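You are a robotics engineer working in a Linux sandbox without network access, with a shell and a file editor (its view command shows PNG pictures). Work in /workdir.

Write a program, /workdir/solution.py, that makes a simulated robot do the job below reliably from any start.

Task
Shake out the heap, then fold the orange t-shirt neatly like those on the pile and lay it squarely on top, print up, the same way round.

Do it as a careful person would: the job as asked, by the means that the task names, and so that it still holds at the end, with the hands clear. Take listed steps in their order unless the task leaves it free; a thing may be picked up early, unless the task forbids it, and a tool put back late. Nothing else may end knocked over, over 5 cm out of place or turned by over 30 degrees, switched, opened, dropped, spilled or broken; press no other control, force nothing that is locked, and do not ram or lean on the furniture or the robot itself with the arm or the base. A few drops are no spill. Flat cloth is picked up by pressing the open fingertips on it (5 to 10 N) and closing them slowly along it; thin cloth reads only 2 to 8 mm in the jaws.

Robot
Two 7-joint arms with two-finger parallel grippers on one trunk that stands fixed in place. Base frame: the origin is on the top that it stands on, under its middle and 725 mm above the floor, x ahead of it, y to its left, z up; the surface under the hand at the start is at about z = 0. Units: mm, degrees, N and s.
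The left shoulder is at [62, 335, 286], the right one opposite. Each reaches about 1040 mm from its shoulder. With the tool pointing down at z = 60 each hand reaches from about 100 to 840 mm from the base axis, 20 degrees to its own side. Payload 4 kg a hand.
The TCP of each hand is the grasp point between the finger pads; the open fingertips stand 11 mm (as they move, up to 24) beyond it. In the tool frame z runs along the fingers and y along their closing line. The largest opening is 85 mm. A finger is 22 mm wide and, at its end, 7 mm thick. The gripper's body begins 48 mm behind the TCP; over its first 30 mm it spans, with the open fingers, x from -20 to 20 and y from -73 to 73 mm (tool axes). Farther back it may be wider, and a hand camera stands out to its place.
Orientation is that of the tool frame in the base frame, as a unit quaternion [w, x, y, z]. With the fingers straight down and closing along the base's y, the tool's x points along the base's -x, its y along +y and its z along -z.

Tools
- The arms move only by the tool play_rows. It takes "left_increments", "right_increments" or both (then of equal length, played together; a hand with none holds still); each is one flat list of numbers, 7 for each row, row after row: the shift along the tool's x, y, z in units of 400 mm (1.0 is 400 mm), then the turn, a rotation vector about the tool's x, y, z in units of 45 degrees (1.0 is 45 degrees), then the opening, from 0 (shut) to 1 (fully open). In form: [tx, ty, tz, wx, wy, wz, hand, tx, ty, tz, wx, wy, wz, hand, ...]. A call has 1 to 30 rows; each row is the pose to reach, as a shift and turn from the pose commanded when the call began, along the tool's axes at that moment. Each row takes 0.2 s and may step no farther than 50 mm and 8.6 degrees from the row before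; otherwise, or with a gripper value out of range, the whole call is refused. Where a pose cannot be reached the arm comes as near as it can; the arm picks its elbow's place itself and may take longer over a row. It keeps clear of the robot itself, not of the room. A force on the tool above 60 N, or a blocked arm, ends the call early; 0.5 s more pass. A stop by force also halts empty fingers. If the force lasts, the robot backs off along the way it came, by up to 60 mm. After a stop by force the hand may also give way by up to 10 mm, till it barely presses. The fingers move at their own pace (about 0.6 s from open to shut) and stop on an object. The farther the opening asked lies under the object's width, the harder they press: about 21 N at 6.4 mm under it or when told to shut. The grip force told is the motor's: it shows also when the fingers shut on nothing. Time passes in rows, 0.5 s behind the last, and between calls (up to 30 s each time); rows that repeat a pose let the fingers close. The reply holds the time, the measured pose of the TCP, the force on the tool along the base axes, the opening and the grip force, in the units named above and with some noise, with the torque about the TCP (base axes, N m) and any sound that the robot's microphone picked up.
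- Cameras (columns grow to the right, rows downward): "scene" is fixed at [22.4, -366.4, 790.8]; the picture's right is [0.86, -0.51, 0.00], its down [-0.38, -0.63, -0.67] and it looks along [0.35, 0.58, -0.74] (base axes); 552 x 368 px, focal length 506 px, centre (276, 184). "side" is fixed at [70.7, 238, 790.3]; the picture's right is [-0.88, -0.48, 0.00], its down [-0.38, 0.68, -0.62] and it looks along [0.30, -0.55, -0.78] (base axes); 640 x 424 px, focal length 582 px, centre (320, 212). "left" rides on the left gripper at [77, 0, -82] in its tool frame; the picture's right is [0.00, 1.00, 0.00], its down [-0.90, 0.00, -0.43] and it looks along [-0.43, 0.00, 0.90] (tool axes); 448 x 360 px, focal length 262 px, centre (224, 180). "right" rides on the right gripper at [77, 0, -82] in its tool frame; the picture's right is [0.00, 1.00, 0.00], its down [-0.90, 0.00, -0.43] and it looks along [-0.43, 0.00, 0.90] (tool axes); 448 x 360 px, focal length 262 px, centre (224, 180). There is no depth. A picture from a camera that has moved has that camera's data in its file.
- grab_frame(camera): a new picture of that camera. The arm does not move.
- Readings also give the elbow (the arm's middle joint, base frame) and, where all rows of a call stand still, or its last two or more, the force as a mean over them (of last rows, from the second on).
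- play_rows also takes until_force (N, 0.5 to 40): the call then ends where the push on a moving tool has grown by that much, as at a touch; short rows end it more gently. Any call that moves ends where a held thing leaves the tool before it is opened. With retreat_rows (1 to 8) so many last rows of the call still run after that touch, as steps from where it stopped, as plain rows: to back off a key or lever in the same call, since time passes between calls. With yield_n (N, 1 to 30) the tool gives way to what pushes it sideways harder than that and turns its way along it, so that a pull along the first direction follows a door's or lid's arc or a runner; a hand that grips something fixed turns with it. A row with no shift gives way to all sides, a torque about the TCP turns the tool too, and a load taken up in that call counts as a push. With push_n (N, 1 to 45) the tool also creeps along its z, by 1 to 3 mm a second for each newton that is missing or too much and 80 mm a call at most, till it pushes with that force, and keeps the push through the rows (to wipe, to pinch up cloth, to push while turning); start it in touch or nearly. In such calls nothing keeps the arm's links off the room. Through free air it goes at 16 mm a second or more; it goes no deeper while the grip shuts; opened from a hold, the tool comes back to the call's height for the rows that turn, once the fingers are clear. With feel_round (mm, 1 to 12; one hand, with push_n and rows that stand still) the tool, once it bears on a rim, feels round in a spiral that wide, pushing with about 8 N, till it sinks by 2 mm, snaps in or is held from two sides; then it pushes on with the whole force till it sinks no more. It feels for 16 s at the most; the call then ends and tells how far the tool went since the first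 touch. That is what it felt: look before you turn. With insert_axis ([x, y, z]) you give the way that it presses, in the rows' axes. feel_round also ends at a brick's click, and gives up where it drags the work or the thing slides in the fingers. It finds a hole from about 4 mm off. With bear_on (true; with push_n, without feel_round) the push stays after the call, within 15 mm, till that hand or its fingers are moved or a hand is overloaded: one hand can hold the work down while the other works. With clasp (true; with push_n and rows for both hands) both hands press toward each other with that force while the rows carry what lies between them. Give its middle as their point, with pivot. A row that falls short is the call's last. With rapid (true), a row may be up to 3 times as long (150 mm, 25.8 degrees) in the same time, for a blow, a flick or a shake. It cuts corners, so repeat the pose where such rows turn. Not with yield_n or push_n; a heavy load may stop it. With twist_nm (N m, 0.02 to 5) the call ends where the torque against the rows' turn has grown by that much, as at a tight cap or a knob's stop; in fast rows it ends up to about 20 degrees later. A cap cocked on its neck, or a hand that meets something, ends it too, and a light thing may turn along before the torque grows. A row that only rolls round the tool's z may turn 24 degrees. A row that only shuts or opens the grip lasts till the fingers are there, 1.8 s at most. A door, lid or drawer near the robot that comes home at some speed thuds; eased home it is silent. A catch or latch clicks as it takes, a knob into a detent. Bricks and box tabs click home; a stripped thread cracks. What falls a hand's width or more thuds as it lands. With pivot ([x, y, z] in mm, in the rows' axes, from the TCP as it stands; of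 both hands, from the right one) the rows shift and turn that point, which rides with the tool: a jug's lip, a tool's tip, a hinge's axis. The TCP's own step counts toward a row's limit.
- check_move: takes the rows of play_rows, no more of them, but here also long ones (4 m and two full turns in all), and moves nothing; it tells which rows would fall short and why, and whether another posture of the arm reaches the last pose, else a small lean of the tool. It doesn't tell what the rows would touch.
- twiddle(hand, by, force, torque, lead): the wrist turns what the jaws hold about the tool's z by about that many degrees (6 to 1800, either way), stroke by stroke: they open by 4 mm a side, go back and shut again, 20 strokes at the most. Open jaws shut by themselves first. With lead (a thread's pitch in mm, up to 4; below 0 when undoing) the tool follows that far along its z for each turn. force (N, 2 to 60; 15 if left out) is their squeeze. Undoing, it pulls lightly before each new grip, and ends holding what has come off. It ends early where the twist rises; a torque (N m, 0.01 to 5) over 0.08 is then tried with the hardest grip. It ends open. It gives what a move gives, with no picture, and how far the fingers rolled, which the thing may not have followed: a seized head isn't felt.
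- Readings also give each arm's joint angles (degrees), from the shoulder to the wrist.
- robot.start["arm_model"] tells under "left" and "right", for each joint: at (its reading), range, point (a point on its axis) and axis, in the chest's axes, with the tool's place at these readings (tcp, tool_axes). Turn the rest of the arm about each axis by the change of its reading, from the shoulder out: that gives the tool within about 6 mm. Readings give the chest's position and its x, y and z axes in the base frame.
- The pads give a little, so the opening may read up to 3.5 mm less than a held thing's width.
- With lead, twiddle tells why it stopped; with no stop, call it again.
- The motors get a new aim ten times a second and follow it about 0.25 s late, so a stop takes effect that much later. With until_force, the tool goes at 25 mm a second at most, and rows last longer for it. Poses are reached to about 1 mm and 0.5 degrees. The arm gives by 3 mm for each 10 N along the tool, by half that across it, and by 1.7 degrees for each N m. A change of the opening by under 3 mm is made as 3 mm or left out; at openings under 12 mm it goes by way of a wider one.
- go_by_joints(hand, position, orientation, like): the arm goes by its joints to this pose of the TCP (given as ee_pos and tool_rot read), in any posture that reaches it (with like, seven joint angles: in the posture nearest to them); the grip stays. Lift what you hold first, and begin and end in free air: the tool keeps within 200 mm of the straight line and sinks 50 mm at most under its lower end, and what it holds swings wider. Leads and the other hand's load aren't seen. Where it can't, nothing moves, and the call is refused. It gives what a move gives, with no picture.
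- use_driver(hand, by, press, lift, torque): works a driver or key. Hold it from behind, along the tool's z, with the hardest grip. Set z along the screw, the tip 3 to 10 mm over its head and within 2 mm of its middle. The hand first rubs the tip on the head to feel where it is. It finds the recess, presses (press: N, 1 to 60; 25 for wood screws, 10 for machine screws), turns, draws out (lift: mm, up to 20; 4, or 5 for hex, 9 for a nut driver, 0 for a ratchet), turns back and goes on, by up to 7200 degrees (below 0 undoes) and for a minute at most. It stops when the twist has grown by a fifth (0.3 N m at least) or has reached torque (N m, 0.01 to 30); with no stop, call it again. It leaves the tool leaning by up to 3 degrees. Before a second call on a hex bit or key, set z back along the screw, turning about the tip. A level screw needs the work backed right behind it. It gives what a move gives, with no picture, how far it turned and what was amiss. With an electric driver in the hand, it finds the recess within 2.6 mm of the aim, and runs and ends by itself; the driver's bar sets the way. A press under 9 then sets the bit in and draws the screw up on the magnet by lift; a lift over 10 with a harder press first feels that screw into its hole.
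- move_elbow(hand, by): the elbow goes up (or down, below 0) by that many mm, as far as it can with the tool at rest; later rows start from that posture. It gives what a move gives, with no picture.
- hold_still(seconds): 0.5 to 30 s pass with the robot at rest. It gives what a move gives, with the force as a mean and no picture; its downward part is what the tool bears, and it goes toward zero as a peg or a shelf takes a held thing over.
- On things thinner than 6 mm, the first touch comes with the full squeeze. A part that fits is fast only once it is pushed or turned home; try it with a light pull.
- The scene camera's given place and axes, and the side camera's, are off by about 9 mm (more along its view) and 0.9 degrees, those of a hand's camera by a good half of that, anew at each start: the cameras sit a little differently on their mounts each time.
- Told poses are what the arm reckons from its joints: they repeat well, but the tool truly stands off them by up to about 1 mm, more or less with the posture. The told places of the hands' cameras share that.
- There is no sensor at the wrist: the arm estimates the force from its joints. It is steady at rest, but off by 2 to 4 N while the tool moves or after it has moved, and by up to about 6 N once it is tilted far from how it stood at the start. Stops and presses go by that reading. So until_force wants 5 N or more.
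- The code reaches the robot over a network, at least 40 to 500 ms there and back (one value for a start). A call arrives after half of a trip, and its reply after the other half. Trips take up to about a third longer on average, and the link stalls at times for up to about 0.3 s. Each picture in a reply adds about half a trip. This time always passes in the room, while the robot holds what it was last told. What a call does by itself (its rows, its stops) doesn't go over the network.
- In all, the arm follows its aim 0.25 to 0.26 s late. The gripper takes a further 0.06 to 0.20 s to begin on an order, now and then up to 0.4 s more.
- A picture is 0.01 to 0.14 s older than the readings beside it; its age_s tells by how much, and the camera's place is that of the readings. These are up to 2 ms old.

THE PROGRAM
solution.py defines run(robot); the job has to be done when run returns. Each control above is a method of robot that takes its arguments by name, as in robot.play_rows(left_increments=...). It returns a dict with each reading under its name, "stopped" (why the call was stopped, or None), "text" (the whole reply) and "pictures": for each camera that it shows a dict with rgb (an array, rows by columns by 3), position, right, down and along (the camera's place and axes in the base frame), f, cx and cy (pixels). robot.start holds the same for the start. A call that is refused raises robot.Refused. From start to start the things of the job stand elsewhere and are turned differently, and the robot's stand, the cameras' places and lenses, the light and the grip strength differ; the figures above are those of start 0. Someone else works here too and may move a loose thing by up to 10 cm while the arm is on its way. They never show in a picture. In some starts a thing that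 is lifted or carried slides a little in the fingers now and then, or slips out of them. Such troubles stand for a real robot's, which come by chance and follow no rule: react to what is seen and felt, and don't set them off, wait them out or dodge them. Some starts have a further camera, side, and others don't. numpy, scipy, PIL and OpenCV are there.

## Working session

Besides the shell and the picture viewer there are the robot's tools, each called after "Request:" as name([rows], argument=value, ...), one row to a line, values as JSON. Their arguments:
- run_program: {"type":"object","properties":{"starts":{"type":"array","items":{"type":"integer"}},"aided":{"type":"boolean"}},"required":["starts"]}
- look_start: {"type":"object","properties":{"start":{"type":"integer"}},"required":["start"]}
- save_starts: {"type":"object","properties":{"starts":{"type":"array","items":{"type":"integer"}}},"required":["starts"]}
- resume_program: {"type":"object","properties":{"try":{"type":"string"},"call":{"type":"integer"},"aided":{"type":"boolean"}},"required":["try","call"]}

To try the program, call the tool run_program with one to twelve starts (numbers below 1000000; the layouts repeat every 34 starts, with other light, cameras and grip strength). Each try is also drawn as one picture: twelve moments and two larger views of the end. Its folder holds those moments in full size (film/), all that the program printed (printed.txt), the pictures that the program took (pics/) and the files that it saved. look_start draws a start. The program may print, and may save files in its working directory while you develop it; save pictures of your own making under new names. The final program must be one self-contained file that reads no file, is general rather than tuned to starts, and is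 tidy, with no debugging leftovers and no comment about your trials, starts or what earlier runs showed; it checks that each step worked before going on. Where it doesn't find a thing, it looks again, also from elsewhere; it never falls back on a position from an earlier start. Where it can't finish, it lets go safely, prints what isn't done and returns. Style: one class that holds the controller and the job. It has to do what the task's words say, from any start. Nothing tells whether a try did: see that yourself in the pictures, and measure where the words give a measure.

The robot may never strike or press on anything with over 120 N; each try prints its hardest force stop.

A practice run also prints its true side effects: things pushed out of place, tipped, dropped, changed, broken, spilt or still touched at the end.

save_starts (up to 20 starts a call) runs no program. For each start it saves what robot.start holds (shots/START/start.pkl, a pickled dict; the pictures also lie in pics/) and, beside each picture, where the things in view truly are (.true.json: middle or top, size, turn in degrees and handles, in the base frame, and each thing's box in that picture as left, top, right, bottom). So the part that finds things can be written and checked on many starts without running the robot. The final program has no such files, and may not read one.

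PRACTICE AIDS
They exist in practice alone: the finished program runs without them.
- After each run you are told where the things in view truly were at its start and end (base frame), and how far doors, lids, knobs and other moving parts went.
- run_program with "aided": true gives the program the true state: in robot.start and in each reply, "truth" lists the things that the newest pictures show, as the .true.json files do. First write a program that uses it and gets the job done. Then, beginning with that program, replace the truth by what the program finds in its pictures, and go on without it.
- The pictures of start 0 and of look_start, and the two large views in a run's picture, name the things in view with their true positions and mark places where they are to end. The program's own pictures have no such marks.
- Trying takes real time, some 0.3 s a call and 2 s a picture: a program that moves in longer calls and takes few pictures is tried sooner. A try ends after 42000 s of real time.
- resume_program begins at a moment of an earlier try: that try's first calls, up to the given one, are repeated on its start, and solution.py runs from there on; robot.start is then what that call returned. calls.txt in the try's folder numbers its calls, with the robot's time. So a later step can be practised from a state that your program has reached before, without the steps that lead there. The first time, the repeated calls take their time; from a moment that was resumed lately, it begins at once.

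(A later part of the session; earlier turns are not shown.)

```bash
cd /workdir; sed -n 1,460p dev/main.py
```

```text
"""Shakes out a crumpled t-shirt, folds it like those on the pile and lays it on top of them.

Lengths are in mm and angles in degrees, in the base frame. A pose of a hand is
[x, y, z, yaw, lean x, lean y, opening], a way is a list of poses. A frame on the table is
(origin, heading), with y along the heading and x to the right of it; a shirt's frame has its
origin in the middle of the hem and heads for the collar.
"""
from collections import namedtuple
from itertools import permutations, product

import cv2
import numpy as np
from scipy import ndimage
from scipy.spatial.transform import Rotation

HANDS = ("left", "right")
SIDE = {"left": 1, "right": -1}
OPEN, AJAR = 85.0, 26.0
FINGERTIP = 24.0
UPPER_ARM, FOREARM, HAND = 421.0, 314.0, 309.5
CAMERA = np.array([77.0, 0.0, -82.0])
# Balls (x, y, z, radius) that cover the hand, in the tool frame; RADII adds those of the arm.
HAND_BALLS = np.array([
    [0, 0, -12, 14], [0, 46, -58, 24], [0, -46, -58, 24], [0, 0, -100, 42], [80, 0, -85, 28],
    [-45, 0, -125, 24], [48, 24, -175, 30], [48, -24, -175, 30], [0, 0, -170, 46],
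    [0, 0, -240, 46], [0, 0, -310, 52]], float)
RADII = np.r_[HAND_BALLS[:, 3], 45, 50, 64, 52, 52]
ELBOW_SHARE = np.r_[np.zeros(len(HAND_BALLS)), 1, 2, 3, 2, 1] / 3
CLEARANCE = 22.0
SILL_FROM_END = 680.0
PILE_RIM = np.array([10.0, 13.0])
RAISED = np.array([0, 0, 70.0, 0, 0, 0, 0])

UNSEEN, OTHER, MAT, WOOD, CLOTH = range(5)
FINGER_GREY = np.array([1.045, 1.0, 0.985])
CELL = 2.5
GRID = np.stack(np.meshgrid(np.arange(-350, 950, CELL), np.arange(-950, 650, CELL), indexing="ij"), -1)

# The outline of half a t-shirt, in widths and lengths of the folded one.
PATTERN = np.array([(0, 0), (0.85, 0), (0.85, 1.12), (1.05, 1.12), (1.2, 1.42), (0.8, 1.7), (0.3, 1.88), (0, 1.88)])

# How a hand may stand during a gesture: least, most and best value and the cost of a degree off it, for
# the half turn of the hand, its yaw, and its pitch and lean at the pinch, aloft and at the release.
FOLDING = np.array([(0, 1, 0.5, 0), (-25, 25, 0, 0.15), (-35, 35, 0, 0.06), (-3, 2, 0, 0.5), (-50, 50, 0, 0.02),
                    (-40, 45, 5, 0.02), (-45, 45, 0, 0.05), (-25, 45, 30, 0.08)]).T
HANGING = np.array([(0, 1, 0.5, 0), (-25, 25, 0, 0.15), (-35, 35, 0, 0.06), (-3, 2, 0, 0.5), (-60, 60, 0, 0.03),
                    (-65, 65, 0, 0.02), (-45, 45, 0, 0.04), (-45, 45, 20, 0.04)]).T
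CARRYING = np.array([(0, 1, 0.5, 0), (-20, 20, 0, 0.15), (-30, 30, 0, 0.1), (-3, 2, 0, 0.5), (-80, 80, 0, 0.015),
                     (-70, 70, 10, 0.015), (-55, 55, 0, 0.05), (-45, 55, 20, 0.06)]).T
BALANCING = np.array([(0, 1, 0.5, 0), (-8, 8, 0, 0.3), (-6, 6, 0, 0.3), (-3, 2, 0, 0.5), (-6, 6, 0, 0.3),
                      (-50, 50, -10, 0.015), (-6, 6, 0, 0.3), (-20, 50, 28, 0.08)]).T

CUFF_INSET, CUFF_SPAN, CUFF_DRAG = 24, 420, 50
HEM_DRAG, DIP = 55, 290
INSET, FOLD_LIFT, OVERSHOOT, EDGE_TIP, PRESS = 26, 0.9, 10, 3, 8
HALF_INSET, HALF_TIP, HEM_SHORT = 28, 6, 26
CARRY_LANDING, CARRY_TAUT = 16, 3

# A way to hold the folded shirt: at which end (0 is the collar's, 180 the fold's), how far from its sides (None is
# one hand in the middle), how deep and how far tipped the pinch is, how far the free end is dragged on the pile,
# the shares of the pile's width to fold the hem and the shoulders to, and what choosing it costs.
Hold = namedtuple("Hold", "end margins inset tip drag widths cost")
BY_FOLD = Hold(180, (26, 26), 36, 8, 50, (0.93, 0.9), 0)
BY_SHOULDERS = Hold(0, (12, 12), 32, 10, 25, (0.96, 0.96), 30)
HOLDS = [BY_FOLD, BY_FOLD._replace(margins=(12, 12), cost=25), BY_SHOULDERS]
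ONE_HANDED = BY_FOLD._replace(margins=None, widths=(1.0, 1.0), cost=110)
# The least that the jaws read with all layers of the folded shirt between them.
ALL_LAYERS = 4.6
ATTEMPTS = 3


def unit(angle):
    return np.stack([np.cos(np.radians(angle)), np.sin(np.radians(angle))], -1)


def bearing(v):
    return np.degrees(np.arctan2(v[..., 1], v[..., 0]))


def wrap(angle):
    return (angle + 180) % 360 - 180


def left_of(v):
    return np.stack([-v[..., 1], v[..., 0]], -1)


def norm(v):
    return np.sqrt((v * v).sum(-1))


def over(x):
    return np.maximum(x, 0)


def dear(want):
    """What a want of margin costs."""
    return want + want ** 2 / 12


def acos(x):
    return np.degrees(np.arccos(np.clip(x, -1, 1)))


def world(frame, points):
    return frame[0] + np.asarray(points) @ unit(frame[1] + np.array([-90, 0]))


def local(frame, points):
    return (points - frame[0]) @ unit(frame[1] + np.array([-90, 0])).T


def swung(pivot, start, end, shares):
    """Points on the way from one place to another, round a pivot."""
    a, b, shares = start - pivot, end - pivot, np.array(shares)
    return pivot + (norm(a) + shares * (norm(b) - norm(a)))[:, None] * unit(bearing(a) + shares * wrap(bearing(b) - bearing(a)))


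def axis_of(points):
    """The bearing of the line along which these points spread the most."""
    return bearing(np.linalg.eigh(np.cov(points.T))[1][:, 1])


def lookup(chart, points):
    index = np.clip(np.round((points - GRID[0, 0]) / CELL).astype(int), 0, np.array(chart.shape) - 1)
    return chart[index[..., 0], index[..., 1]]


def attitude(poses):
    """The tool's axes at these poses, as the columns of rotation matrices."""
    flat = poses.reshape(-1, 7)
    zero = np.zeros(len(flat))
    lean = Rotation.from_rotvec(np.c_[-flat[:, 5], flat[:, 4], zero], degrees=True)
    yaw = Rotation.from_rotvec(np.c_[zero, zero, flat[:, 3]], degrees=True)
    return ((lean * yaw).as_matrix() * [-1, 1, -1]).reshape(*poses.shape[:-1], 3, 3)


def as_pose(place, axes, opening):
    lean = unit(bearing(-axes[:, 2])) * acos(-axes[2, 2])
    upright = Rotation.from_rotvec([lean[1], -lean[0], 0], degrees=True).apply(-axes[:, 0])
    return np.r_[place, bearing(upright), lean, opening]


def drawn_back(poses, by):
    """These poses, moved back along the fingers."""
    poses = np.array(poses, float)
    poses[..., :3] -= by * attitude(poses)[..., 2]
    return poses


def gesture(path, tilts):
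    """Ways of a hand, one for each row of tilts, whose fingertips follow a path, with approach and retreat.

    The path's rows are x, y, z, the bearing of the closing line, the stage (0 at the pinch,
    1 aloft, 2 at the release), the opening and by how much the outer finger is tipped down.
    """
    closing = unit(path[:, 3])
    blend = over(1 - np.abs(path[:, 4] - np.arange(3)[:, None]))
    ways = np.zeros((len(tilts), len(path), 7))
    ways[..., :3], ways[..., 6] = path[:, :3], path[:, 5]
    ways[..., 3] = path[:, 3] + 90 + 180 * np.round(tilts[:, :1]) + tilts[:, 1:2]
    pitch, lean = tilts[:, 2::2] @ blend, tilts[:, 3::2] @ blend - path[:, 6]
    ways[..., 4:6] = pitch[..., None] * left_of(closing) + lean[..., None] * closing
    ways = drawn_back(ways, FINGERTIP)
    before, after = drawn_back(ways[:, :1], 45), drawn_back(ways[:, -1:], 40)
    after[..., 6] = AJAR
    return np.concatenate([before + RAISED, before, ways, after, after + RAISED], 1)


def between(ways, step, turn):
    """These ways with poses put in, so that all move together in steps no longer than those given."""
    legs = np.diff(ways, axis=-2)
    lean, yaw = norm(legs[..., 4:6]), np.abs(legs[..., 3])
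    need = np.maximum(norm(legs[..., :3]) / step, (np.hypot(yaw, lean) + 0.3 * np.minimum(yaw, lean)) / turn)
    counts = np.ceil(need.max(tuple(range(need.ndim - 1)))).clip(1).astype(int)
    poses = [ways[..., k, :] + legs[..., k, :] * (i + 1) / n for k, n in enumerate(counts) for i in range(n)]
    return np.stack([ways[..., 0, :]] + poses, -2)


def white_balance(picture):
    """The gains that give the grey fingers, the darkest things at the picture's foot, their usual colour."""
    foot = cv2.GaussianBlur(picture["rgb"].astype(np.float32), (0, 0), 1.5)[-70:].reshape(-1, 3)
    low, high = np.percentile(foot.sum(1), (8, 28))
    fingers = foot[(foot.sum(1) >= low) & (foot.sum(1) <= high)].mean(0)
    return FINGER_GREY * fingers[1] / fingers


def classify(picture):
    """What each pixel shows, told by its colour."""
    rgb = cv2.GaussianBlur(picture["rgb"].astype(np.float32) / 255, (0, 0), 0.9)
    light, red, yellow = cv2.split(cv2.cvtColor(rgb, cv2.COLOR_RGB2Lab))
    warmth = np.hypot(red, yellow) / (light + 16)
    cloth = (red > np.interp(light, [20, 40, 60, 70, 78, 85], [10.5, 14.5, 17.5, 15.5, 11.5, 7])) & (yellow > red)
    if (cloth & (red > 20)).any():
        # Where sunlight saturates the red channel, only the other two tell the cloth from wood.
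        spread = rgb[..., 1] - rgb[..., 2]
        glaring = spread > max(0.87 * np.percentile(spread[cloth & (red > 20)], 90), 0.24)
        cloth = np.where((rgb[..., 0] > 0.95) & (light > 78), glaring, cloth)
    mat = (red < -3) & (red < -0.3 * yellow) & (light > 12) & ((light < 80) | (rgb[..., 1] > rgb[..., 0] + 0.012) & (red < -6))
    wood = (warmth > 0.15) & (yellow > 8) & ~cloth & ~mat
    if wood.any():
        wood &= warmth > 0.65 * np.percentile(warmth[wood], 70)
    wood |= (rgb[..., 0] > 0.985) & (rgb[..., 1] > 0.95) & (yellow > 12)
    return np.select([cloth, mat, wood], [CLOTH, MAT, WOOD], OTHER).astype(np.uint8)


def flatten(picture, height, image=None):
    """What the picture (or an image made of it) shows at each cell of the grid, taken to lie at this height."""
    ray = np.dstack([GRID, np.full(GRID.shape[:2], height)]) - picture["position"]
    scale = picture["f"] / np.maximum(ray @ picture["along"], 1.0)
    column = ray @ picture["right"] * scale + picture["cx"] - 0.5
    row = ray @ picture["down"] * scale + picture["cy"] - 0.5
    image = classify(picture) if image is None else image
    return cv2.remap(image, column.astype(np.float32), row.astype(np.float32), cv2.INTER_NEAREST)


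def mosaic(pictures, height):
    """One chart of several pictures; each cell comes from the steepest view that isn't hidden."""
    charts = np.array([flatten(p, height) for p in pictures])
    doubt = np.array([norm(GRID - np.array(p["position"][:2])) for p in pictures])
    doubt += 2000 * (charts == OTHER) + 4000 * (charts == UNSEEN)
    return np.take_along_axis(charts, doubt.argmin(0)[None], 0)[0]


def patches(mask, least_area):
    """The connected parts of a mask, with their holes filled, the largest first."""
    labels, _ = ndimage.label(ndimage.binary_opening(mask, iterations=2))
    areas = np.bincount(labels.ravel())[1:] * CELL ** 2
    return [ndimage.binary_fill_holes(labels == k + 1) for k in np.argsort(-areas) if areas[k] > least_area]


def cut_off(chart, patch):
    return (chart[ndimage.binary_dilation(patch, iterations=3)] == UNSEEN).any()


def hull(mask):
    rim = cv2.convexHull(np.argwhere(mask)[:, ::-1].astype(np.int32))
    return cv2.fillConvexPoly(np.zeros(mask.shape, np.uint8), rim, 1) > 0


def print_on(chart, patch):
    """The points of the print, a white spot well within this patch of cloth, or None."""
    depth = CELL * ndimage.distance_transform_edt(patch)
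    spots = [GRID[spot] for spot in patches(patch & (chart == OTHER), 2500)]
    return next((spot for spot in spots if lookup(depth, spot.mean(0)) > 45), None)


def printed_patch(picture, height, near):
    """The points of the printed cloth nearest to a place and those of its print, or None."""
    chart = flatten(picture, height)
    found = [(patch, print_on(chart, patch)) for patch in map(hull, patches(ndimage.binary_closing(chart == CLOTH, iterations=2), 12000))]
    found = [item for item in found if item[1] is not None]
    if not found:
        return None
    patch, printed = min(found, key=lambda item: norm(item[1].mean(0) - near))
    # In sunlight the cloth and the board under it come to look alike, but the board stays the paler.
    depth = flatten(picture, height, cv2.cvtColor(cv2.GaussianBlur(picture["rgb"], (0, 0), 0.9), cv2.COLOR_RGB2HSV)[..., 1])
    board = ndimage.binary_dilation(patch, iterations=8) & ~patch & (chart == WOOD)
    deep = depth > (np.median(depth[patch & (chart == CLOTH)]) + np.median(np.r_[depth[board], 0])) / 2
    deep = ndimage.binary_opening(deep & (chart >= WOOD) & ndimage.binary_dilation(patch, iterations=4), iterations=2)
    return GRID[hull(deep)], printed


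def corners(frame, cloth, margins):
    """Where to pinch the end of the cloth that is farthest behind this frame, so far from its left and right side."""
    x, y = local(frame, cloth).T
    places = np.percentile(x[y < y.min() + 75], (2, 98)) + np.multiply(margins, (1, -1))
    return np.array([(at, y[np.abs(x - at) < 6].min()) for at in places])


class ShirtFolder:
    """Drives both arms, reads the cameras and does the job."""

    def __init__(self, robot):
        self.robot, self.now = robot, robot.start
        chest, axes = np.array(self.now["chest position"]), np.array(self.now["chest axes"])
        self.arm, self.shoulder = {}, {}
        for hand in HANDS:
            model = self.now["arm_model"][hand]
            axis, point = np.array(model["axis"]) @ axes, np.array(model["point"]) @ axes + chest
            axis /= norm(axis)[:, None]
            self.arm[hand] = dict(
                at=np.array(model["at"]), range=np.array(model["range"]), point=point, axis=axis,
                cross=np.cross(np.eye(3), axis[:, None]), tcp=np.array(model["tcp"]) @ axes + chest,
                tool=(np.array(model["tool_axes"]) @ axes).T)
            self.shoulder[hand] = np.r_[point[0, :2], point[1, 2]]
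        self.opening = {hand: OPEN for hand in HANDS}
        self.random = np.random.default_rng(0)
        self.wall = self.space = self.mat = None
        self.sill = -np.inf
        self.things = np.full(GRID.shape[:2], 1000.0)
        self.pile = self.pile_size = self.pile_print = None
        self.pile_height = 50.0
        self.cloth, self.clutter, self.print_up = None, None, False
        self.good_tilts, self.usable_holds = {}, []
        self.squint = {hand: np.zeros(2) for hand in HANDS}
        self.gains = {hand: white_balance(self.now["pictures"][hand]) for hand in HANDS}

    # ---- readings

    def joints(self, hand):
        return np.array(self.now[hand + "_joint angles"], float)

    def rotation(self, hand):
        return Rotation.from_quat(np.roll(self.now[hand + "_tool_rot"], -1))

    def pose(self, hand):
        return as_pose(self.now[hand + "_ee_pos"], self.rotation(hand).as_matrix(), self.opening[hand])

    def holds(self, hands, thickness=0.5):
        return all(self.now[hand + "_grip_width"] > thickness for hand in hands)

    def corrected(self, hand, picture):
        """The picture without its camera's colour cast and squint."""
        curves = [np.interp(picture["rgb"][..., k], (0, 160, 255), (0, 160 * gain, 255)) for k, gain in enumerate(self.gains[hand])]
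        rgb = np.dstack(curves).round().astype(np.uint8)
        return dict(picture, rgb=rgb, cx=picture["cx"] + self.squint[hand][0], cy=picture["cy"] + self.squint[hand][1])

    def picture(self, hand):
        return self.corrected(hand, self.robot.grab_frame(camera=hand)["pictures"][hand])

    # ---- the model of the arms

    def chain(self, hand, q):
        """The tool's place and axes, and each joint's point and axis, at the joint angles q."""
        arm = self.arm[hand]
        turns = np.moveaxis(np.radians(q - arm["at"]), -1, 0)[..., None, None]
        rot, shift = np.broadcast_to(np.eye(3), q.shape[:-1] + (3, 3)), np.zeros(3)
        points, axes = [], []
        for point, axis, cross, turn in zip(arm["point"], arm["axis"], arm["cross"], turns):
            points.append(rot @ point + shift)
            axes.append(rot @ axis)
            rot = rot @ (np.eye(3) + np.sin(turn) * cross + (1 - np.cos(turn)) * (cross @ cross))
            shift = points[-1] - rot @ point
        return rot @ arm["tcp"] + shift, rot @ arm["tool"], np.stack(points, -2), np.stack(axes, -2)

    def follow(self, hand, q, place, goal):
        """The joint angles nearest to q that bring the tool to a pose close by."""
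        for _ in range(2):
            tcp, tool, points, axes = self.chain(hand, q)
            error = np.concatenate([(place - tcp) / 1000, np.cross(tool, goal, axis=-2).sum(-1) / 2], -1)
            effect = np.concatenate([np.cross(axes, (tcp[..., None, :] - points) / 1000), axes], -1)
            step = effect @ np.linalg.solve(np.swapaxes(effect, -1, -2) @ effect + 1e-4 * np.eye(6), error[..., None])
            q = q + np.clip(np.degrees(step[..., 0]), -30, 30)
        return q

    def solve(self, hand, poses):
        """The joint angles for these poses with the elbow up."""
        goal = attitude(poses)
        wrist = poses[..., :3] - HAND * goal[..., 2] - self.shoulder[hand]
        far = np.clip(norm(wrist), 200, UPPER_ARM + FOREARM - 5)
        q = np.zeros(poses.shape)
        q[..., 0] = -SIDE[hand] * bearing(wrist)
        q[..., 1] = acos(wrist[..., 2] / norm(wrist))
        q[..., 1] -= acos((UPPER_ARM ** 2 + far ** 2 - FOREARM ** 2) / (2 * UPPER_ARM * far))
        q[..., 3] = 180 - acos((UPPER_ARM ** 2 + FOREARM ** 2 - far ** 2) / (2 * UPPER_ARM * FOREARM))
        rest = np.swapaxes(self.chain(hand, q)[1], -1, -2) @ goal
        q[..., 4] = SIDE[hand] * bearing(-rest[..., :2, 2])
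        q[..., 5] = acos(rest[..., 2, 2])
        q[..., 6] = -SIDE[hand] * bearing(rest[..., 2, :2])
        return self.follow(hand, q, poses[..., :3], goal)

    def track(self, hand, q, ways):
        """The joint angles along these ways, as the arm takes them from q."""
        goals, angles = attitude(ways), []
        for k in range(ways.shape[-2]):
            q = self.follow(hand, q, ways[..., k, :3], goals[..., k, :, :])
            angles.append(q)
        return np.stack(angles, -2)

    def balls(self, hand, q):
        tcp, tool, points, _ = self.chain(hand, q)
        elbow, wrist = points[..., 3, :], points[..., 5, :]
        links = [wrist + (elbow - wrist) * t for t in (1 / 3, 2 / 3, 1)]
        links += [elbow + (self.shoulder[hand] - elbow) * t for t in (1 / 3, 2 / 3)]
        gripper = tcp[..., None, :] + HAND_BALLS[:, :3] @ np.swapaxes(tool, -1, -2)
        return np.concatenate([gripper, np.stack(links, -2)], -2)

    def room(self, hand, balls, sway):
        """How far an arm's balls keep from the wall and its sill, the robot's stand and the table's things."""
        x, y, z = np.moveaxis(balls, -1, 0)
        along, wall = np.moveaxis(-local(self.wall, balls[..., :2]), -1, 0)
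        sill = np.sqrt(over(wall - 62) ** 2 + over(np.abs(z - 185) - 20) ** 2 + over(self.sill - along) ** 2)
        foot = np.sqrt(over(np.abs(x + 25) - 65) ** 2 + y ** 2 + over(z - 100) ** 2) - 32
        mast = np.hypot(np.hypot(x + 0.3 * over(z - 110), y), over(z - 900)) - 22
        gap = np.minimum.reduce([wall - sway[..., None] * ELBOW_SHARE, sill, foot, mast]) - RADII
        for side, shoulder in self.shoulder.items():
            n = len(HAND_BALLS) if side == hand else len(RADII)
            column = np.hypot(norm(balls[..., :n, :2] - shoulder[:2]), over(z[..., :n] - shoulder[2])) - 55
            gap[..., :n] = np.minimum(gap[..., :n], np.minimum(column, norm(balls[..., :n, :] - shoulder) - 78) - RADII[:n])
        below = np.minimum(z, np.hypot(lookup(self.things, balls[..., :2]), over(z - 45))) + 15 - RADII
        return np.minimum(gap.min(-1), below[..., 1:].min(-1))

    @staticmethod
    def apart(a, b):
        square = (a * a).sum(-1)[..., :, None] + (b * b).sum(-1)[..., None, :] - 2 * a @ np.swapaxes(b, -1, -2)
        return (np.sqrt(over(square)) - RADII[:, None] - RADII).min((-1, -2))

    def ease(self, hand, q):
        """The least margin of each posture, in clearance or its worth in joint travel, and its balls."""
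        low, high = self.arm[hand]["range"].T
        balls = self.balls(hand, q)
        travel = np.minimum(q - low, high - q) * [3, 3, 3, 7, 3, 4, 3]
        margins = [travel.min(-1), 2 * (q[..., 3] - 12), 14 + np.abs(q[..., 5])]
        # The elbow's place is the less certain, the farther it has swung out and the straighter the wrist is.
        sway = 2 * np.abs(q[..., 2]) + 3 * over(35 - np.abs(q[..., 5]))
        return np.minimum.reduce(margins + [self.room(hand, balls, sway)]), balls

    # ---- planning

    def rate(self, hand, ways, bias):
        """The best of these ways for one arm: their numbers, want of margin, cost and balls."""
        count = ways.shape[1]
        timed = between(np.dstack([ways, np.tile(np.arange(count), (len(ways), 1))]), 120, 30)
        poses = timed[..., :7]
        q = self.track(hand, self.solve(hand, ways[:, 0]), poses)
        ease, balls = self.ease(hand, q)
        miss = norm(self.chain(hand, q)[0] - poses[..., :3]).max(1)
        jump = np.abs(np.diff(q, axis=1)).max((1, 2), initial=0)
        want = np.maximum.reduce([over(CLEARANCE - ease.min(1)), miss - 3, (jump - 55) / 2])
        cost = dear(want) + bias + 0.03 * over(50 - ease.min(1))
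        best = np.argsort(cost)[:50]
        moments = np.arange(0, count - 0.9, 0.5)
        shares = np.array([np.interp(moments, timed[0, :, 7], one) for one in np.eye(poses.shape[1])])
        return best, want[best], cost[best], np.einsum("wpbx,pm->wmbx", balls[best], shares, optimize=True)

    def rests(self, hand):
        """Places where a hand may wait while the other works."""
        poses = np.array([np.r_[self.shoulder[hand][:2] + far * unit(angle), 360, angle + 180, 0, 0, OPEN]
                          for far in (300, 420) for angle in range(-120, 121, 20)])
        effort = np.abs(self.solve(hand, poses) - self.joints(hand))
        return poses[:, None], 0.015 * (effort.max(1) + effort[:, 0])

    def pair(self, left, right):
        """Of two arms' rated ways, the pair that fits best: its cost, want of margin and the ways' numbers."""
        alone = left[2][:, None] + right[2]
        best = (np.inf,)
        for chunk in np.array_split(np.argsort(alone, axis=None), alone.size // 60 + 1)[:12]:
            i, j = np.unravel_index(chunk, alone.shape)
            if alone[i[0], j[0]] >= best[0]:
                break
            clash = over(CLEARANCE - self.apart(left[3][i], right[3][j]))
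            cost = alone[i, j] + dear(0.7 * clash.max(-1) + 0.6 * clash.mean(-1))
            k = cost.argmin()
            want = max(left[1][i[k]], right[1][j[k]], clash[k].max())
            best = min(best, (cost[k], want, left[0][i[k]], right[0][j[k]]))
        return best

    def choose(self, options):
        """From (ways, bias) for one hand or both, the ways that fit best together; an idle hand gets a rest."""
        options = {hand: options.get(hand) or self.rests(hand) for hand in HANDS}
        numbers = self.pair(*(self.rate(hand, *options[hand]) for hand in HANDS))[2:]
        return {hand: options[hand][0][k] for hand, k in zip(HANDS, numbers)}

    def fit(self, paths, style, rounds, enough=0):
        """Searches the hands' tilts for these paths (hand -> path): gives the cost, want of margin and ways."""
        least, most, best, weight = style
        tilts, ways, rated = {}, {}, {}
        known = {hand: self.good_tilts.setdefault((hand, style.tobytes()), []) for hand in paths}
        for hand in HANDS:
```

```bash
cd /workdir; sed -n 460,900p dev/main.py
```

```text
        for hand in HANDS:
            if hand in paths:
                fresh = self.random.uniform(least, most, (64, 8))
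                fresh[::2, 4::2] = fresh[::2, 2:3]
                fresh = np.clip(best + (fresh - best) * self.random.uniform(0.3, 1, (64, 1)), least, most)
                tilts[hand] = np.array(known[hand][-24:] + list(fresh))[:64]
            else:
                ways[hand], bias = self.rests(hand)
                rated[hand] = self.rate(hand, ways[hand], bias)
        for k in range(rounds):
            for hand, path in paths.items():
                ways[hand] = gesture(path, tilts[hand])
                rated[hand] = self.rate(hand, ways[hand], (np.abs(tilts[hand] - best) + (tilts[hand] - best) ** 2 / 40) @ weight)
            cost, want, *numbers = self.pair(rated["left"], rated["right"])
            if want < enough or want > 110 - 80 * k / rounds or k == rounds - 1:
                break
            for hand in paths:
                parents = tilts[hand][np.r_[[numbers[HANDS.index(hand)]] * 40, np.repeat(rated[hand][0][:8], 3)]]
                change = self.random.normal(0, 0.25 * 0.75 ** k, parents.shape) * (self.random.random(parents.shape) < 0.5)
                change[::3, 4::2] = change[::3, 2:3]
                change[0] = 0
                tilts[hand] = np.clip(parents + change * (most - least), least, most)
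        if want < CLEARANCE:
            for hand in paths:
                known[hand].append(tilts[hand][numbers[HANDS.index(hand)]])
        return cost, want, {hand: ways[hand][k] for hand, k in zip(HANDS, numbers)}

    def share(self, paths, style, rough=False):
        """Gives one or two paths to the hands that do them best: the cost, want of margin, ways and hands."""
        orders = sorted(permutations(HANDS, len(paths)), key=lambda hands: sum(
            norm(path[:, :2] - self.shoulder[hand][:2]).mean() for hand, path in zip(hands, paths)))
        best = (np.inf,)
        for k, hands in enumerate(orders * (1 if rough else 12)):
            found = self.fit(dict(zip(hands, paths)), style, *((4, 2) if rough else (8,)))
            best = min(best, (*found, hands), key=lambda item: item[0])
            if best[1] < (8 if rough else k - 3):
                break
        return best

    def margin(self, tracks):
        """The least margin while the arms go through these joint angles; near its ends a way may be as tight as they."""
        found = {hand: self.ease(hand, track) for hand, track in tracks.items()}
        done = {hand: np.r_[0, np.cumsum(norm(np.diff(track, axis=0)))] for hand, track in tracks.items()}
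        gaps = [(self.apart(found["left"][1], found["right"][1]), done["left"] + done["right"])]
        for hand in HANDS:
            gaps += [(found[hand][0], done[hand]), (found[hand][1][:, 0, 2] - 135, done[hand])]
        return min(np.min(gap + np.maximum(over(CLEARANCE - gap[0]) * over(1 - gone / 90),
                                           over(CLEARANCE - gap[-1]) * over(1 - (gone[-1] - gone) / 90))) for gap, gone in gaps)

    def route_margin(self, route):
        tracks = {hand: self.joints(hand)[None] for hand in HANDS}
        for leg in route:
            tracks = {hand: np.r_[track, np.linspace(track[-1], leg.get(hand, track[-1]), 20)] for hand, track in tracks.items()}
        return self.margin(tracks)

    def with_stop(self, route, hand, end):
        """The route with a random stop for this arm, drawn in and raised, before it goes to its end."""
        via = self.joints(hand) + (end - self.joints(hand)) * self.random.uniform(0.1, 0.9)
        lift, bend = self.random.uniform(-15, 30), self.random.uniform(70, 125)
        via[:6] = via[0] + self.random.uniform(-50, 40), lift, 0, bend, 0, min(180 - lift - bend, 100)
        k = self.random.integers([leg.get(hand) is end for leg in route].index(True) + 1)
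        return route[:k] + [{hand: via}] + route[k:]

    def route(self, ends, detour):
        """Legs (hand -> joint angles) that lead to these postures through free air."""
        plain = [[ends]] + [[{hand: ends[hand]} for hand in order] for order in permutations(ends)]
        best, margin = None, -np.inf
        for attempt in range(3 * detour, 1500):
            if attempt > 240 and attempt % 4:
                route = [{hand: q if q is ends[hand] else self.random.normal(q, (7, 6, 0, 7, 6, 7, 20))
                          for hand, q in leg.items()} for leg in best]
            else:
                route = best if attempt > 480 and len(best) < 5 else plain[attempt % len(plain)]
                for k in self.random.permutation(len(ends))[:(attempt >= 3) + (attempt % 120 >= 60)]:
                    route = self.with_stop(route, *list(ends.items())[k])
            found = self.route_margin(route)
            if found > margin:
                best, margin = route, found
            if margin > 16:
                break
        if margin < 3:
            raise RuntimeError("the arms find no clear way")
        return best

    # ---- moving

    def play(self, rows, **options):
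        """Plays up to 30 poses for each hand in one call; tells whether nothing stopped it."""
        increments = {}
        for hand, poses in rows.items():
            back = self.rotation(hand).inv()
            shift = back.apply(poses[:, :3] - self.pose(hand)[:3]) / 400
            turn = (back * Rotation.from_matrix(attitude(poses))).as_rotvec(degrees=True) / 45
            increments[hand + "_increments"] = np.c_[shift, turn, np.clip(poses[:, 6] / OPEN, 0, 1)].ravel().tolist()
            self.opening[hand] = poses[-1, 6]
        self.now = self.robot.play_rows(**increments, **options)
        return not self.now["stopped"]

    def from_here(self, ways, step, turn):
        full = np.array([[self.pose(hand), *way] for hand, way in ways.items()])
        full[:, :, 3] = np.unwrap(full[:, :, 3], period=360)
        return between(full, step, turn)[:, 1:]

    def move(self, ways, step=42, **options):
        """Takes the hands along these ways; tells whether nothing stopped them."""
        while True:
            rows = self.from_here(ways, step, 7.8)
            if not self.play(dict(zip(ways, rows[:, :30])), **options):
                return False
            if rows.shape[1] <= 30:
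                return True
            ways = dict(zip(ways, rows[:, 30:]))

    def swing(self, hand, q):
        """Goes by the joints to this posture; tells whether the robot would."""
        place, axes = self.chain(hand, q)[:2]
        turn = np.roll(Rotation.from_matrix(axes).as_quat(), 1)
        try:
            self.now = self.robot.go_by_joints(hand=hand, position=place.tolist(), orientation=turn.tolist(), like=q.tolist())
        except self.robot.Refused:
            return False
        return not self.now["stopped"]

    def glide(self, leg, openings):
        """Takes the arms straight through their joints' angles to these postures; tells whether they got there."""
        here = {hand: self.joints(hand) for hand in HANDS}
        count = 1
        for hand, q in leg.items():
            places, axes = self.chain(hand, np.linspace(here[hand], q, 25))[:2]
            turns = Rotation.from_matrix(axes[1:] @ np.swapaxes(axes[:-1], 1, 2)).magnitude()
            count = max(count, int(24 * max(norm(np.diff(places, axis=0)).max() / 40, np.degrees(turns).max() / 7.2)) + 1)
        ways = {}
        for hand, q in leg.items():
            places, axes = self.chain(hand, np.linspace(here[hand], q, count + 1))[:2]
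            ways[hand] = np.array([as_pose(place, tool, openings[hand]) for place, tool in zip(places, axes)])
        tracks = {hand: np.tile(q, (count + 2, 1)) for hand, q in here.items()}
        tracks.update({hand: np.vstack([self.track(hand, here[hand], ways[hand]), q]) for hand, q in leg.items()})
        near = all(np.abs(track[-1] - track[-2]).max() < 35 for track in tracks.values())
        if near and self.margin(tracks) > min(self.route_margin([leg]) - 3, 15):
            return self.move({hand: way[1:] for hand, way in ways.items()}, step=46)
        order = max(permutations(leg), key=lambda hands: self.route_margin([{hand: leg[hand]} for hand in hands]))
        clear = len(leg) == 1 or self.route_margin([{hand: leg[hand]} for hand in order]) > 10
        return clear and all(self.swing(hand, leg[hand]) for hand in order)

    def travel(self, plan):
        """Brings the empty hands, elbows up, to where their ways begin."""
        ends = {hand: self.solve(hand, way[0]) for hand, way in plan.items()}
        openings = {hand: way[0, 6] for hand, way in plan.items()}
        for attempt in range(4):
            if all(self.glide(leg, openings) for leg in self.route(ends, attempt > 0)):
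                break
        else:
            raise RuntimeError("the arms can't get to where they are needed")
        for hand, q in ends.items():
            if (np.abs(self.joints(hand) - q) > [5, 5, 5, 5, 12, 12, 12]).any():
                self.swing(hand, q)
        if any(self.opening[hand] != openings[hand] for hand in plan):
            self.move({hand: way[:1] for hand, way in plan.items()})

    # ---- seeing

    def views(self, hand, target, height, leans=(0, 10, 20, 32, 45)):
        """Poses from which the hand's camera looks down on the target, and their bias."""
        yaw, lean = np.array(list(product(range(0, 360, 15), leans))).T
        poses = np.c_[np.zeros((len(yaw), 3)), yaw, unit(yaw) * lean[:, None], np.full(len(yaw), OPEN)]
        axes = attitude(poses)
        ray = axes @ [-0.33, 0, 0.944]
        poses[:, :3] = target + ray * height / ray[:, 2:] - axes @ CAMERA
        effort = np.abs(self.solve(hand, poses) - self.joints(hand)).max(1)
        return poses[:, None], 0.03 * effort + 0.2 * np.abs(lean - 20)

    def look_at(self, targets, height):
        """Pictures of these points (hand -> x, y, z) from above."""
        options = {}
        for hand, target in targets.items():
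            ways, bias = zip(*(self.views(hand, target, height * share) for share in (1, 0.85)))
            options[hand] = np.concatenate(ways), np.r_[bias[0], bias[1] + 3]
        self.travel(self.choose(options))
        return [self.picture(hand) for hand in targets]

    def find_wall(self, pictures):
        """The wall's foot is the longest line at which the wooden top ends."""
        points, facing = [], []
        for picture in pictures:
            chart = flatten(picture, 0)
            wood, other = (cv2.blur((chart == kind).astype(np.float32), (13, 13)) for kind in (WOOD, OTHER))
            edge = (wood > 0.4) & (other > 0.4)
            points.append(GRID[edge])
            facing.append(bearing(np.stack(np.gradient(other - wood), -1)[edge]))
        points, facing = np.concatenate(points), np.concatenate(facing)
        best = (300, None, None)
        for angle in range(-90, 91):
            edge = points[np.abs(wrap(facing - angle)) < 20]
            far = edge @ unit(angle)
            votes = np.convolve(np.bincount((far[far > 150] // 5).astype(int), minlength=3), [1, 2, 1], "same")
            if votes.max() > best[0]:
                best = (votes.max(), angle, edge[np.abs(far - 5 * votes.argmax() - 2.5) < 12])
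        _, angle, edge = best
        if angle is not None:
            self.wall = (edge.mean(0), angle - np.degrees(np.polyfit(edge @ unit(angle + 90), edge @ unit(angle), 1)[0]))

    def survey(self):
        """Finds the wall, the heap and the pile, and charts where there is room for the shirt."""
        first = self.now["pictures"]
        pictures = [self.corrected(hand, first[hand]) for hand in HANDS]
        self.find_wall(pictures)
        if self.wall is None:
            self.find_wall(first.values())
        if self.wall is None:
            raise RuntimeError("the table's far edge isn't to be seen")
        for hand in HANDS:
            if local(self.wall, self.shoulder[hand][:2])[1] > -UPPER_ARM + 100:
                # So near to the wall, an arm can't swing past it.
                self.arm[hand]["range"][0, 0] = -SIDE[hand] * self.wall[1]
        spots = np.array([[(300, 330), (220, -150)], [(340, 20), (290, -440)], [(420, -120), (120, -600)], [(300, 300), (480, -480)],
                          [(120, 560), (-60, -560)]], float)
        spots -= over(local(self.wall, spots)[..., 1:] + 260) * unit(self.wall[1])
        looks = [dict(zip(HANDS, pair)) for pair in spots]
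        for count in range(len(looks) + 2):
            if not looks:
                break
            pictures += self.look_at({hand: np.r_[spot, 0] for hand, spot in looks.pop(0).items()}, 540)
            if count == 0:
                continue
            chart = mosaic(pictures[2:], 25)
            found = [(patch, print_on(chart, hull(patch))) for patch in patches(chart == CLOTH, 12000)]
            found.sort(key=lambda item: 0 if item[1] is None else -len(item[1]))
            if len(found) > 1 and found[0][1] is not None:
                self.find_wall(pictures)
                self.cloth = GRID[found[1][0]]
                self.chart_table(pictures + [self.study_pile(GRID[found[0][0]].mean(0))])
                self.feel_pile()
                self.study_pile(self.pile[0])
                return
            middles = [GRID[patch].mean(0) for patch, _ in found if cut_off(chart, patch)]
            looks[:0] = [{self.carrier(middle): middle} for middle in middles[:1]]
        raise RuntimeError("the heap and the pile aren't both to be seen")

    def calibrate(self, hand, middle):
        """Finds how far the hand's camera squints: seen from one spot, turned about, the cloth must keep its place."""
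        toward = unit(bearing(self.shoulder[hand][:2] - middle))
        views = [self.views(hand, np.r_[middle + aside * toward, 0], 410, [19]) for aside in (40, 90, 140)]
        ways = np.concatenate([np.concatenate([np.roll(poses, k * sense, 0) for k in range(0, 11, 2)], 1)
                               for poses, _ in views for sense in (-1, 1)])
        ways[..., 3] = np.unwrap(ways[..., 3], period=360)
        plan = self.choose({hand: (ways, np.concatenate([np.tile(bias + k, 2) for k, (_, bias) in enumerate(views)]))})
        self.travel(plan)
        pictures = [self.picture(hand)]
        self.move({hand: plan[hand][1:]})
        pictures.append(self.picture(hand))
        near = norm(GRID - pictures[0]["position"][:2]) < 320
        first, second = (near * np.select([chart == MAT, chart > MAT], [1, -1]) for chart in (flatten(p, 8) for p in pictures))
        shifts = np.array(list(product(range(-13, 14), repeat=2)))
        misfit = np.array([(np.roll(first, shift, (0, 1)) * second < 0).sum() for shift in shifts])
        shift = CELL * shifts[misfit <= misfit.min() + 0.04 * np.ptp(misfit)].mean(0)
        if misfit.min() < 0.4 * misfit.mean():
            effects = [np.array([p["right"][:2], p["down"][:2]]).T * p["position"][2] / p["f"] for p in pictures]
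            self.squint[hand] += np.linalg.lstsq(effects[1] - effects[0], shift, rcond=0.1)[0]

    def carrier(self, point):
        return min(HANDS, key=lambda hand: norm(point - self.shoulder[hand][:2]))

    def study_pile(self, near):
        """Measures the pile's place and size from straight above; gives the picture."""
        for attempt in range(4):
            picture, = self.look_at({self.carrier(near): np.r_[near, self.pile_height]}, 370 + 40 * attempt)
            seen = printed_patch(picture, self.pile_height, near)
            if seen is None:
                continue
            points, printed = seen
            centre, size, angle = cv2.minAreaRect(points.astype(np.float32))
            heading = angle + 90 * (size[1] > size[0])
            heading += 180 * ((printed.mean(0) - centre) @ unit(heading) > 0)
            if norm(near - centre) < 50 and len(points) * CELL ** 2 > 0.88 * np.prod(size):
                self.pile, self.pile_size, self.pile_print = (np.array(centre), heading), np.sort(size) + PILE_RIM, printed
                return picture
            near = np.array(centre)
        raise RuntimeError("the pile can't be made out")

    def feel_pile(self):
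        """Measures the pile's height with a light touch."""
        hand = self.carrier(self.pile[0])
        spots = world(self.pile, list(product((-45, 0, 45), (-60, 0, 50))))
        ways = np.array([[np.r_[spot, height, yaw, pitch * unit(yaw), AJAR] for height in (160, 100, 12)]
                         for spot in spots for yaw in range(0, 360, 30) for pitch in (-22, 0, 22)])
        ways = drawn_back(ways, FINGERTIP)
        effort = np.abs(self.solve(hand, ways[:, 0]) - self.joints(hand)).max(1)
        plan = self.choose({hand: (ways, 0.03 * effort + 0.2 * norm(ways[:, 0, 4:6]) + 0.02 * norm(ways[:, 0, :2] - self.pile[0]))})
        self.travel(plan)
        self.move({hand: plan[hand][1:2]})
        if self.move({hand: plan[hand][2:]}, step=3, until_force=6):
            raise RuntimeError("the pile isn't where it was seen")
        self.pile_height = drawn_back(self.pose(hand), -FINGERTIP)[2] + 2 - 11 * abs(self.rotation(hand).as_matrix()[2, 0])
        self.move({hand: plan[hand][:1]})

    def off_pile(self, points):
        return norm(over(np.abs(local(self.pile, points)) - self.pile_size / 2))

    def chart_table(self, pictures):
        """Charts the free top: the mat, the bare wood between it and the wall, and where the heap lies."""
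        charts = np.array([flatten(picture, 0) for picture in pictures])
        green = GRID[patches((charts == MAT).any(0), 0)[0]]
        mat = local(self.wall, green)
        rim = cv2.convexHull(np.round((world(self.wall, np.r_[mat, mat * [1, 0]]) - GRID[0, 0]) / CELL).astype(np.int32))
        table = cv2.fillConvexPoly(np.zeros(GRID.shape[:2], np.uint8), rim[..., ::-1].copy(), 1) > 0
        strip = local(self.wall, GRID)[..., 1] > np.percentile(mat[:, 1], 98) - 10
        free = np.isin(charts, (MAT, CLOTH)).any(0) | (charts == WOOD).any(0) & strip
        free = ndimage.binary_closing(free, np.ones((3, 3)), iterations=4) & (self.off_pile(GRID) > 20) & table
        self.space = CELL * (ndimage.distance_transform_edt(free) - ndimage.distance_transform_edt(~free))
        self.things = CELL * ndimage.distance_transform_edt(free | ~ndimage.binary_erosion(table, iterations=8))
        self.sill = SILL_FROM_END - np.percentile(mat[:, 0], 99.8)
        self.mat = table & ~strip & (self.off_pile(GRID) > 50)

    def see_shirt(self, expected, height=6):
        """Looks at where the shirt should lie and takes its outline; looks again if it isn't all in view."""
        for attempt in range(4):
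            middle = expected.mean(0)
            shift = np.array([0, 130.0])
            targets = {hand: np.r_[middle + SIDE[hand] * shift, 0] for hand in HANDS}
            pictures = self.look_at(targets, 470 + 30 * attempt)
            chart = mosaic(pictures, height)
            found = patches(((chart == CLOTH) | (chart == WOOD) & self.mat) & (self.off_pile(GRID) > 15), 12000)
            if found:
                patch = min(found, key=lambda part: norm(GRID[part].mean(0) - middle))
                expected = self.cloth = GRID[patch]
                self.print_up = print_on(chart, patch) is not None
                foreign = np.all([flatten(picture, height) == OTHER for picture in pictures], 0) & ~patch
                foreign = np.any([self.off_pile(GRID) < 20] + patches(foreign, 1500), 0)
                self.clutter = CELL * ndimage.distance_transform_edt(~foreign)
                if not cut_off(chart, patch):
                    return
        raise RuntimeError("the shirt isn't to be seen")

    def find_hem(self):
        """The frame of a straight edge as long as a hem, with two square corners, and its half length; or None."""
        width = self.pile_size[0]
        best = (0.86, None)
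        for heading in range(0, 360, 2):
            x, y = local((np.zeros(2), heading), self.cloth).T
            edge = np.percentile(y, 0.5)
            near = y < edge + 0.7 * width
            low, high = np.percentile(x[near], (1, 99))
            fill = near.sum() * CELL ** 2 / ((high - low) * 0.7 * width) - 0.05 * abs(high - low - 1.66 * width) / width
            if 1.4 * width < high - low < 1.9 * width and fill > best[0]:
                best = (fill, ((world((0, heading), [(low + high) / 2, edge]), heading), (high - low) / 1.96))
        return best[1]

    def sections(self, frame, levels):
        """Where the shirt begins and ends in x at these values of y."""
        x, y = local(frame, self.cloth).T
        cuts = [x[np.abs(y - level) < 5] for level in levels]
        return np.array([(cut.min(), cut.max()) if len(cut) else (0, 0) for cut in cuts])

    def ends(self, frame, places):
        """Where the shirt begins and where it ends in y at these values of x."""
        x, y = local(frame, self.cloth).T
        cuts = [y[np.abs(x - at) < 4] for at in places]
        return np.array([(cut.min(initial=100), cut.max(initial=0)) for cut in cuts]).T

    def collar_middle(self, frame):
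        """The point halfway between the collar's two tips, which stand out above the shoulders."""
        middles, half = np.arange(-45, 46, CELL), 0.28 * self.pile_size[0]
        heights = (self.ends(frame, middles - half)[1] + self.ends(frame, middles + half)[1]) / 2
        return middles[heights > heights.max() - 1.5].mean(), heights.max()

    def collar_shows(self, frame):
        middle, height = self.collar_middle(frame)
        left, neck, right = self.ends(frame, middle + self.pile_size[0] * np.array([-0.45, 0, 0.45]))[1]
        return abs(middle) < 15 and min(height - neck, height - (left + right) / 2) > 4

    def align(self, frame, folded=False):
        """The frame set on the middle line of the shirt as it lies, and the shirt's length."""
        y = local(frame, self.cloth)[:, 1]
        levels = y.min() + np.ptp(y) * np.linspace(0.12, 0.8 if folded else 0.5, 8)
        middles = list(zip(self.sections(frame, levels).mean(1), levels)) + ([] if folded else [self.collar_middle(frame)] * 4)
        slope, offset = np.polyfit(*np.transpose(middles)[::-1], 1)
        frame = (world(frame, [offset, 0]), frame[1] - np.degrees(np.arctan(slope)))
        frame = (world(frame, [0, np.median(self.ends(frame, (-60, -30, 30, 60))[0])]), frame[1])
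        return frame, np.percentile(local(frame, self.cloth)[:, 1], 99.95)

    def lies_flat(self, frame, length, slack):
        """Tells whether the shirt has its full length and width, and a straight hem."""
        cuts = self.sections(frame, length * np.array([0.1, 0.2, 0.3, 0.4, 0.47, 0.72, 0.79])) / self.pile_size[0]
        hem = self.ends(frame, self.pile_size[0] * np.linspace(-0.65, 0.65, 7))[0]
        wide = np.abs(cuts).min() > 0.74 - slack / 400 and np.abs(cuts[:5]).max() < 0.95 + slack / 200
        straight = np.ptp(hem - np.linspace(hem[0], hem[-1], 7)) < 20 + slack / 2 and abs(hem[0] - hem[-1]) < 34 + slack
        return wide and straight and length > 1.78 * self.pile_size[1] - slack

    def is_oblong(self):
        """Tells whether the shirt fills a rectangle about as wide as the pile."""
        size = np.sort(cv2.minAreaRect(self.cloth.astype(np.float32))[1]) + CELL
        return 0.8 < size[0] / self.pile_size[0] < 1.22 and len(self.cloth) * CELL ** 2 > 0.8 * size.prod()

    # ---- the paths of the fingertips

    @staticmethod
    def laid_out(frame, rows):
        """Rows of a path, given in a frame, in the base frame; what they leave out at the end is zero."""
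        rows = np.array([np.r_[row, np.zeros(7 - len(row))] for row in rows])
        rows[:, :2], rows[:, 3] = world(frame, rows[:, :2]), rows[:, 3] + frame[1]
        return rows

    @staticmethod
    def edge_grip(edge, inset, tip):
        """The first row of a path that pinches an edge from behind, with the outer finger just off the cloth."""
        return edge[0], edge[1] + inset / 2 - 8, 9 + (inset / 2 + 12) * np.sin(np.radians(tip)), 0, 0, inset + 10, tip

    @staticmethod
    def joined(pick, lay):
        """One path of two, with the least turn between them."""
        lay[:, 3] = pick[-1, 3] + wrap(lay[:, 3] - pick[-1, 3])
        return np.r_[pick, lay]

    def shake_paths(self, tips, inset, hang, frame):
        """Two tips of the cloth (left, right) are lifted and drawn apart; the hem comes down on the frame's origin."""
        heap = (tips.mean(0), bearing(tips[0] - tips[1]) + 90)
        near, far = min(norm(tips[0] - tips[1]) / 2 - inset, CUFF_SPAN / 2), CUFF_SPAN / 2
        paths = []
        for side in (1, -1):
            x = side * (norm(tips[0] - tips[1]) / 2 - inset)
            pick = self.laid_out(heap, [(x, 0, 9, 0, 0, 44), (x, 0, 120, 0, 0.4)])
            paths.append(self.joined(pick, self.laid_out(frame, [
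                (side * near, 70, 410, 0, 1), (side * far, 70, 410, 0, 1), (side * far, -20 - CUFF_DRAG, hang, 0, 1),
                (side * far, 0.4 * hang - CUFF_DRAG / 2, 0.58 * hang, 0, 1.5), (side * far, hang - 10, 10, 0, 2)])))
        return paths

    def relay_paths(self, hem, edges, inset, frame, flip):
        """The hem is lifted at two edges (x, y); the shirt is laid on the frame, its collar first."""
        length = PATTERN[-1, 1] * self.pile_size[1]
        top, turn = length + HEM_DRAG, 180 * flip
        rows = [(top - 25, length + 10, 1), (top - 5, length - 25, 1), ((top + 20) / 2, length / 2 - 10, 1.4), (inset, 7, 2)]
        if not flip:
            rows = [(top - 70 - DIP, length + 10, 1), (top - 55 - DIP, length - 25, 1), (top - 50, length - 20 - DIP, 1)] + rows
        paths = []
        for edge, side in zip(edges, (1, -1) if flip else (-1, 1)):
            x = side * norm(edges[0] - edges[1]) / 2
            pick = self.laid_out(hem, [self.edge_grip(edge, inset, EDGE_TIP), (edge[0], edge[1] + 50, 130, 0, 0.4)])
            paths.append(self.joined(pick, self.laid_out(frame, [(x, y, z, turn, stage) for y, z, stage in rows])))
        return paths

    def fold_path(self, start, end, inset, tip, landing, steps):
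```

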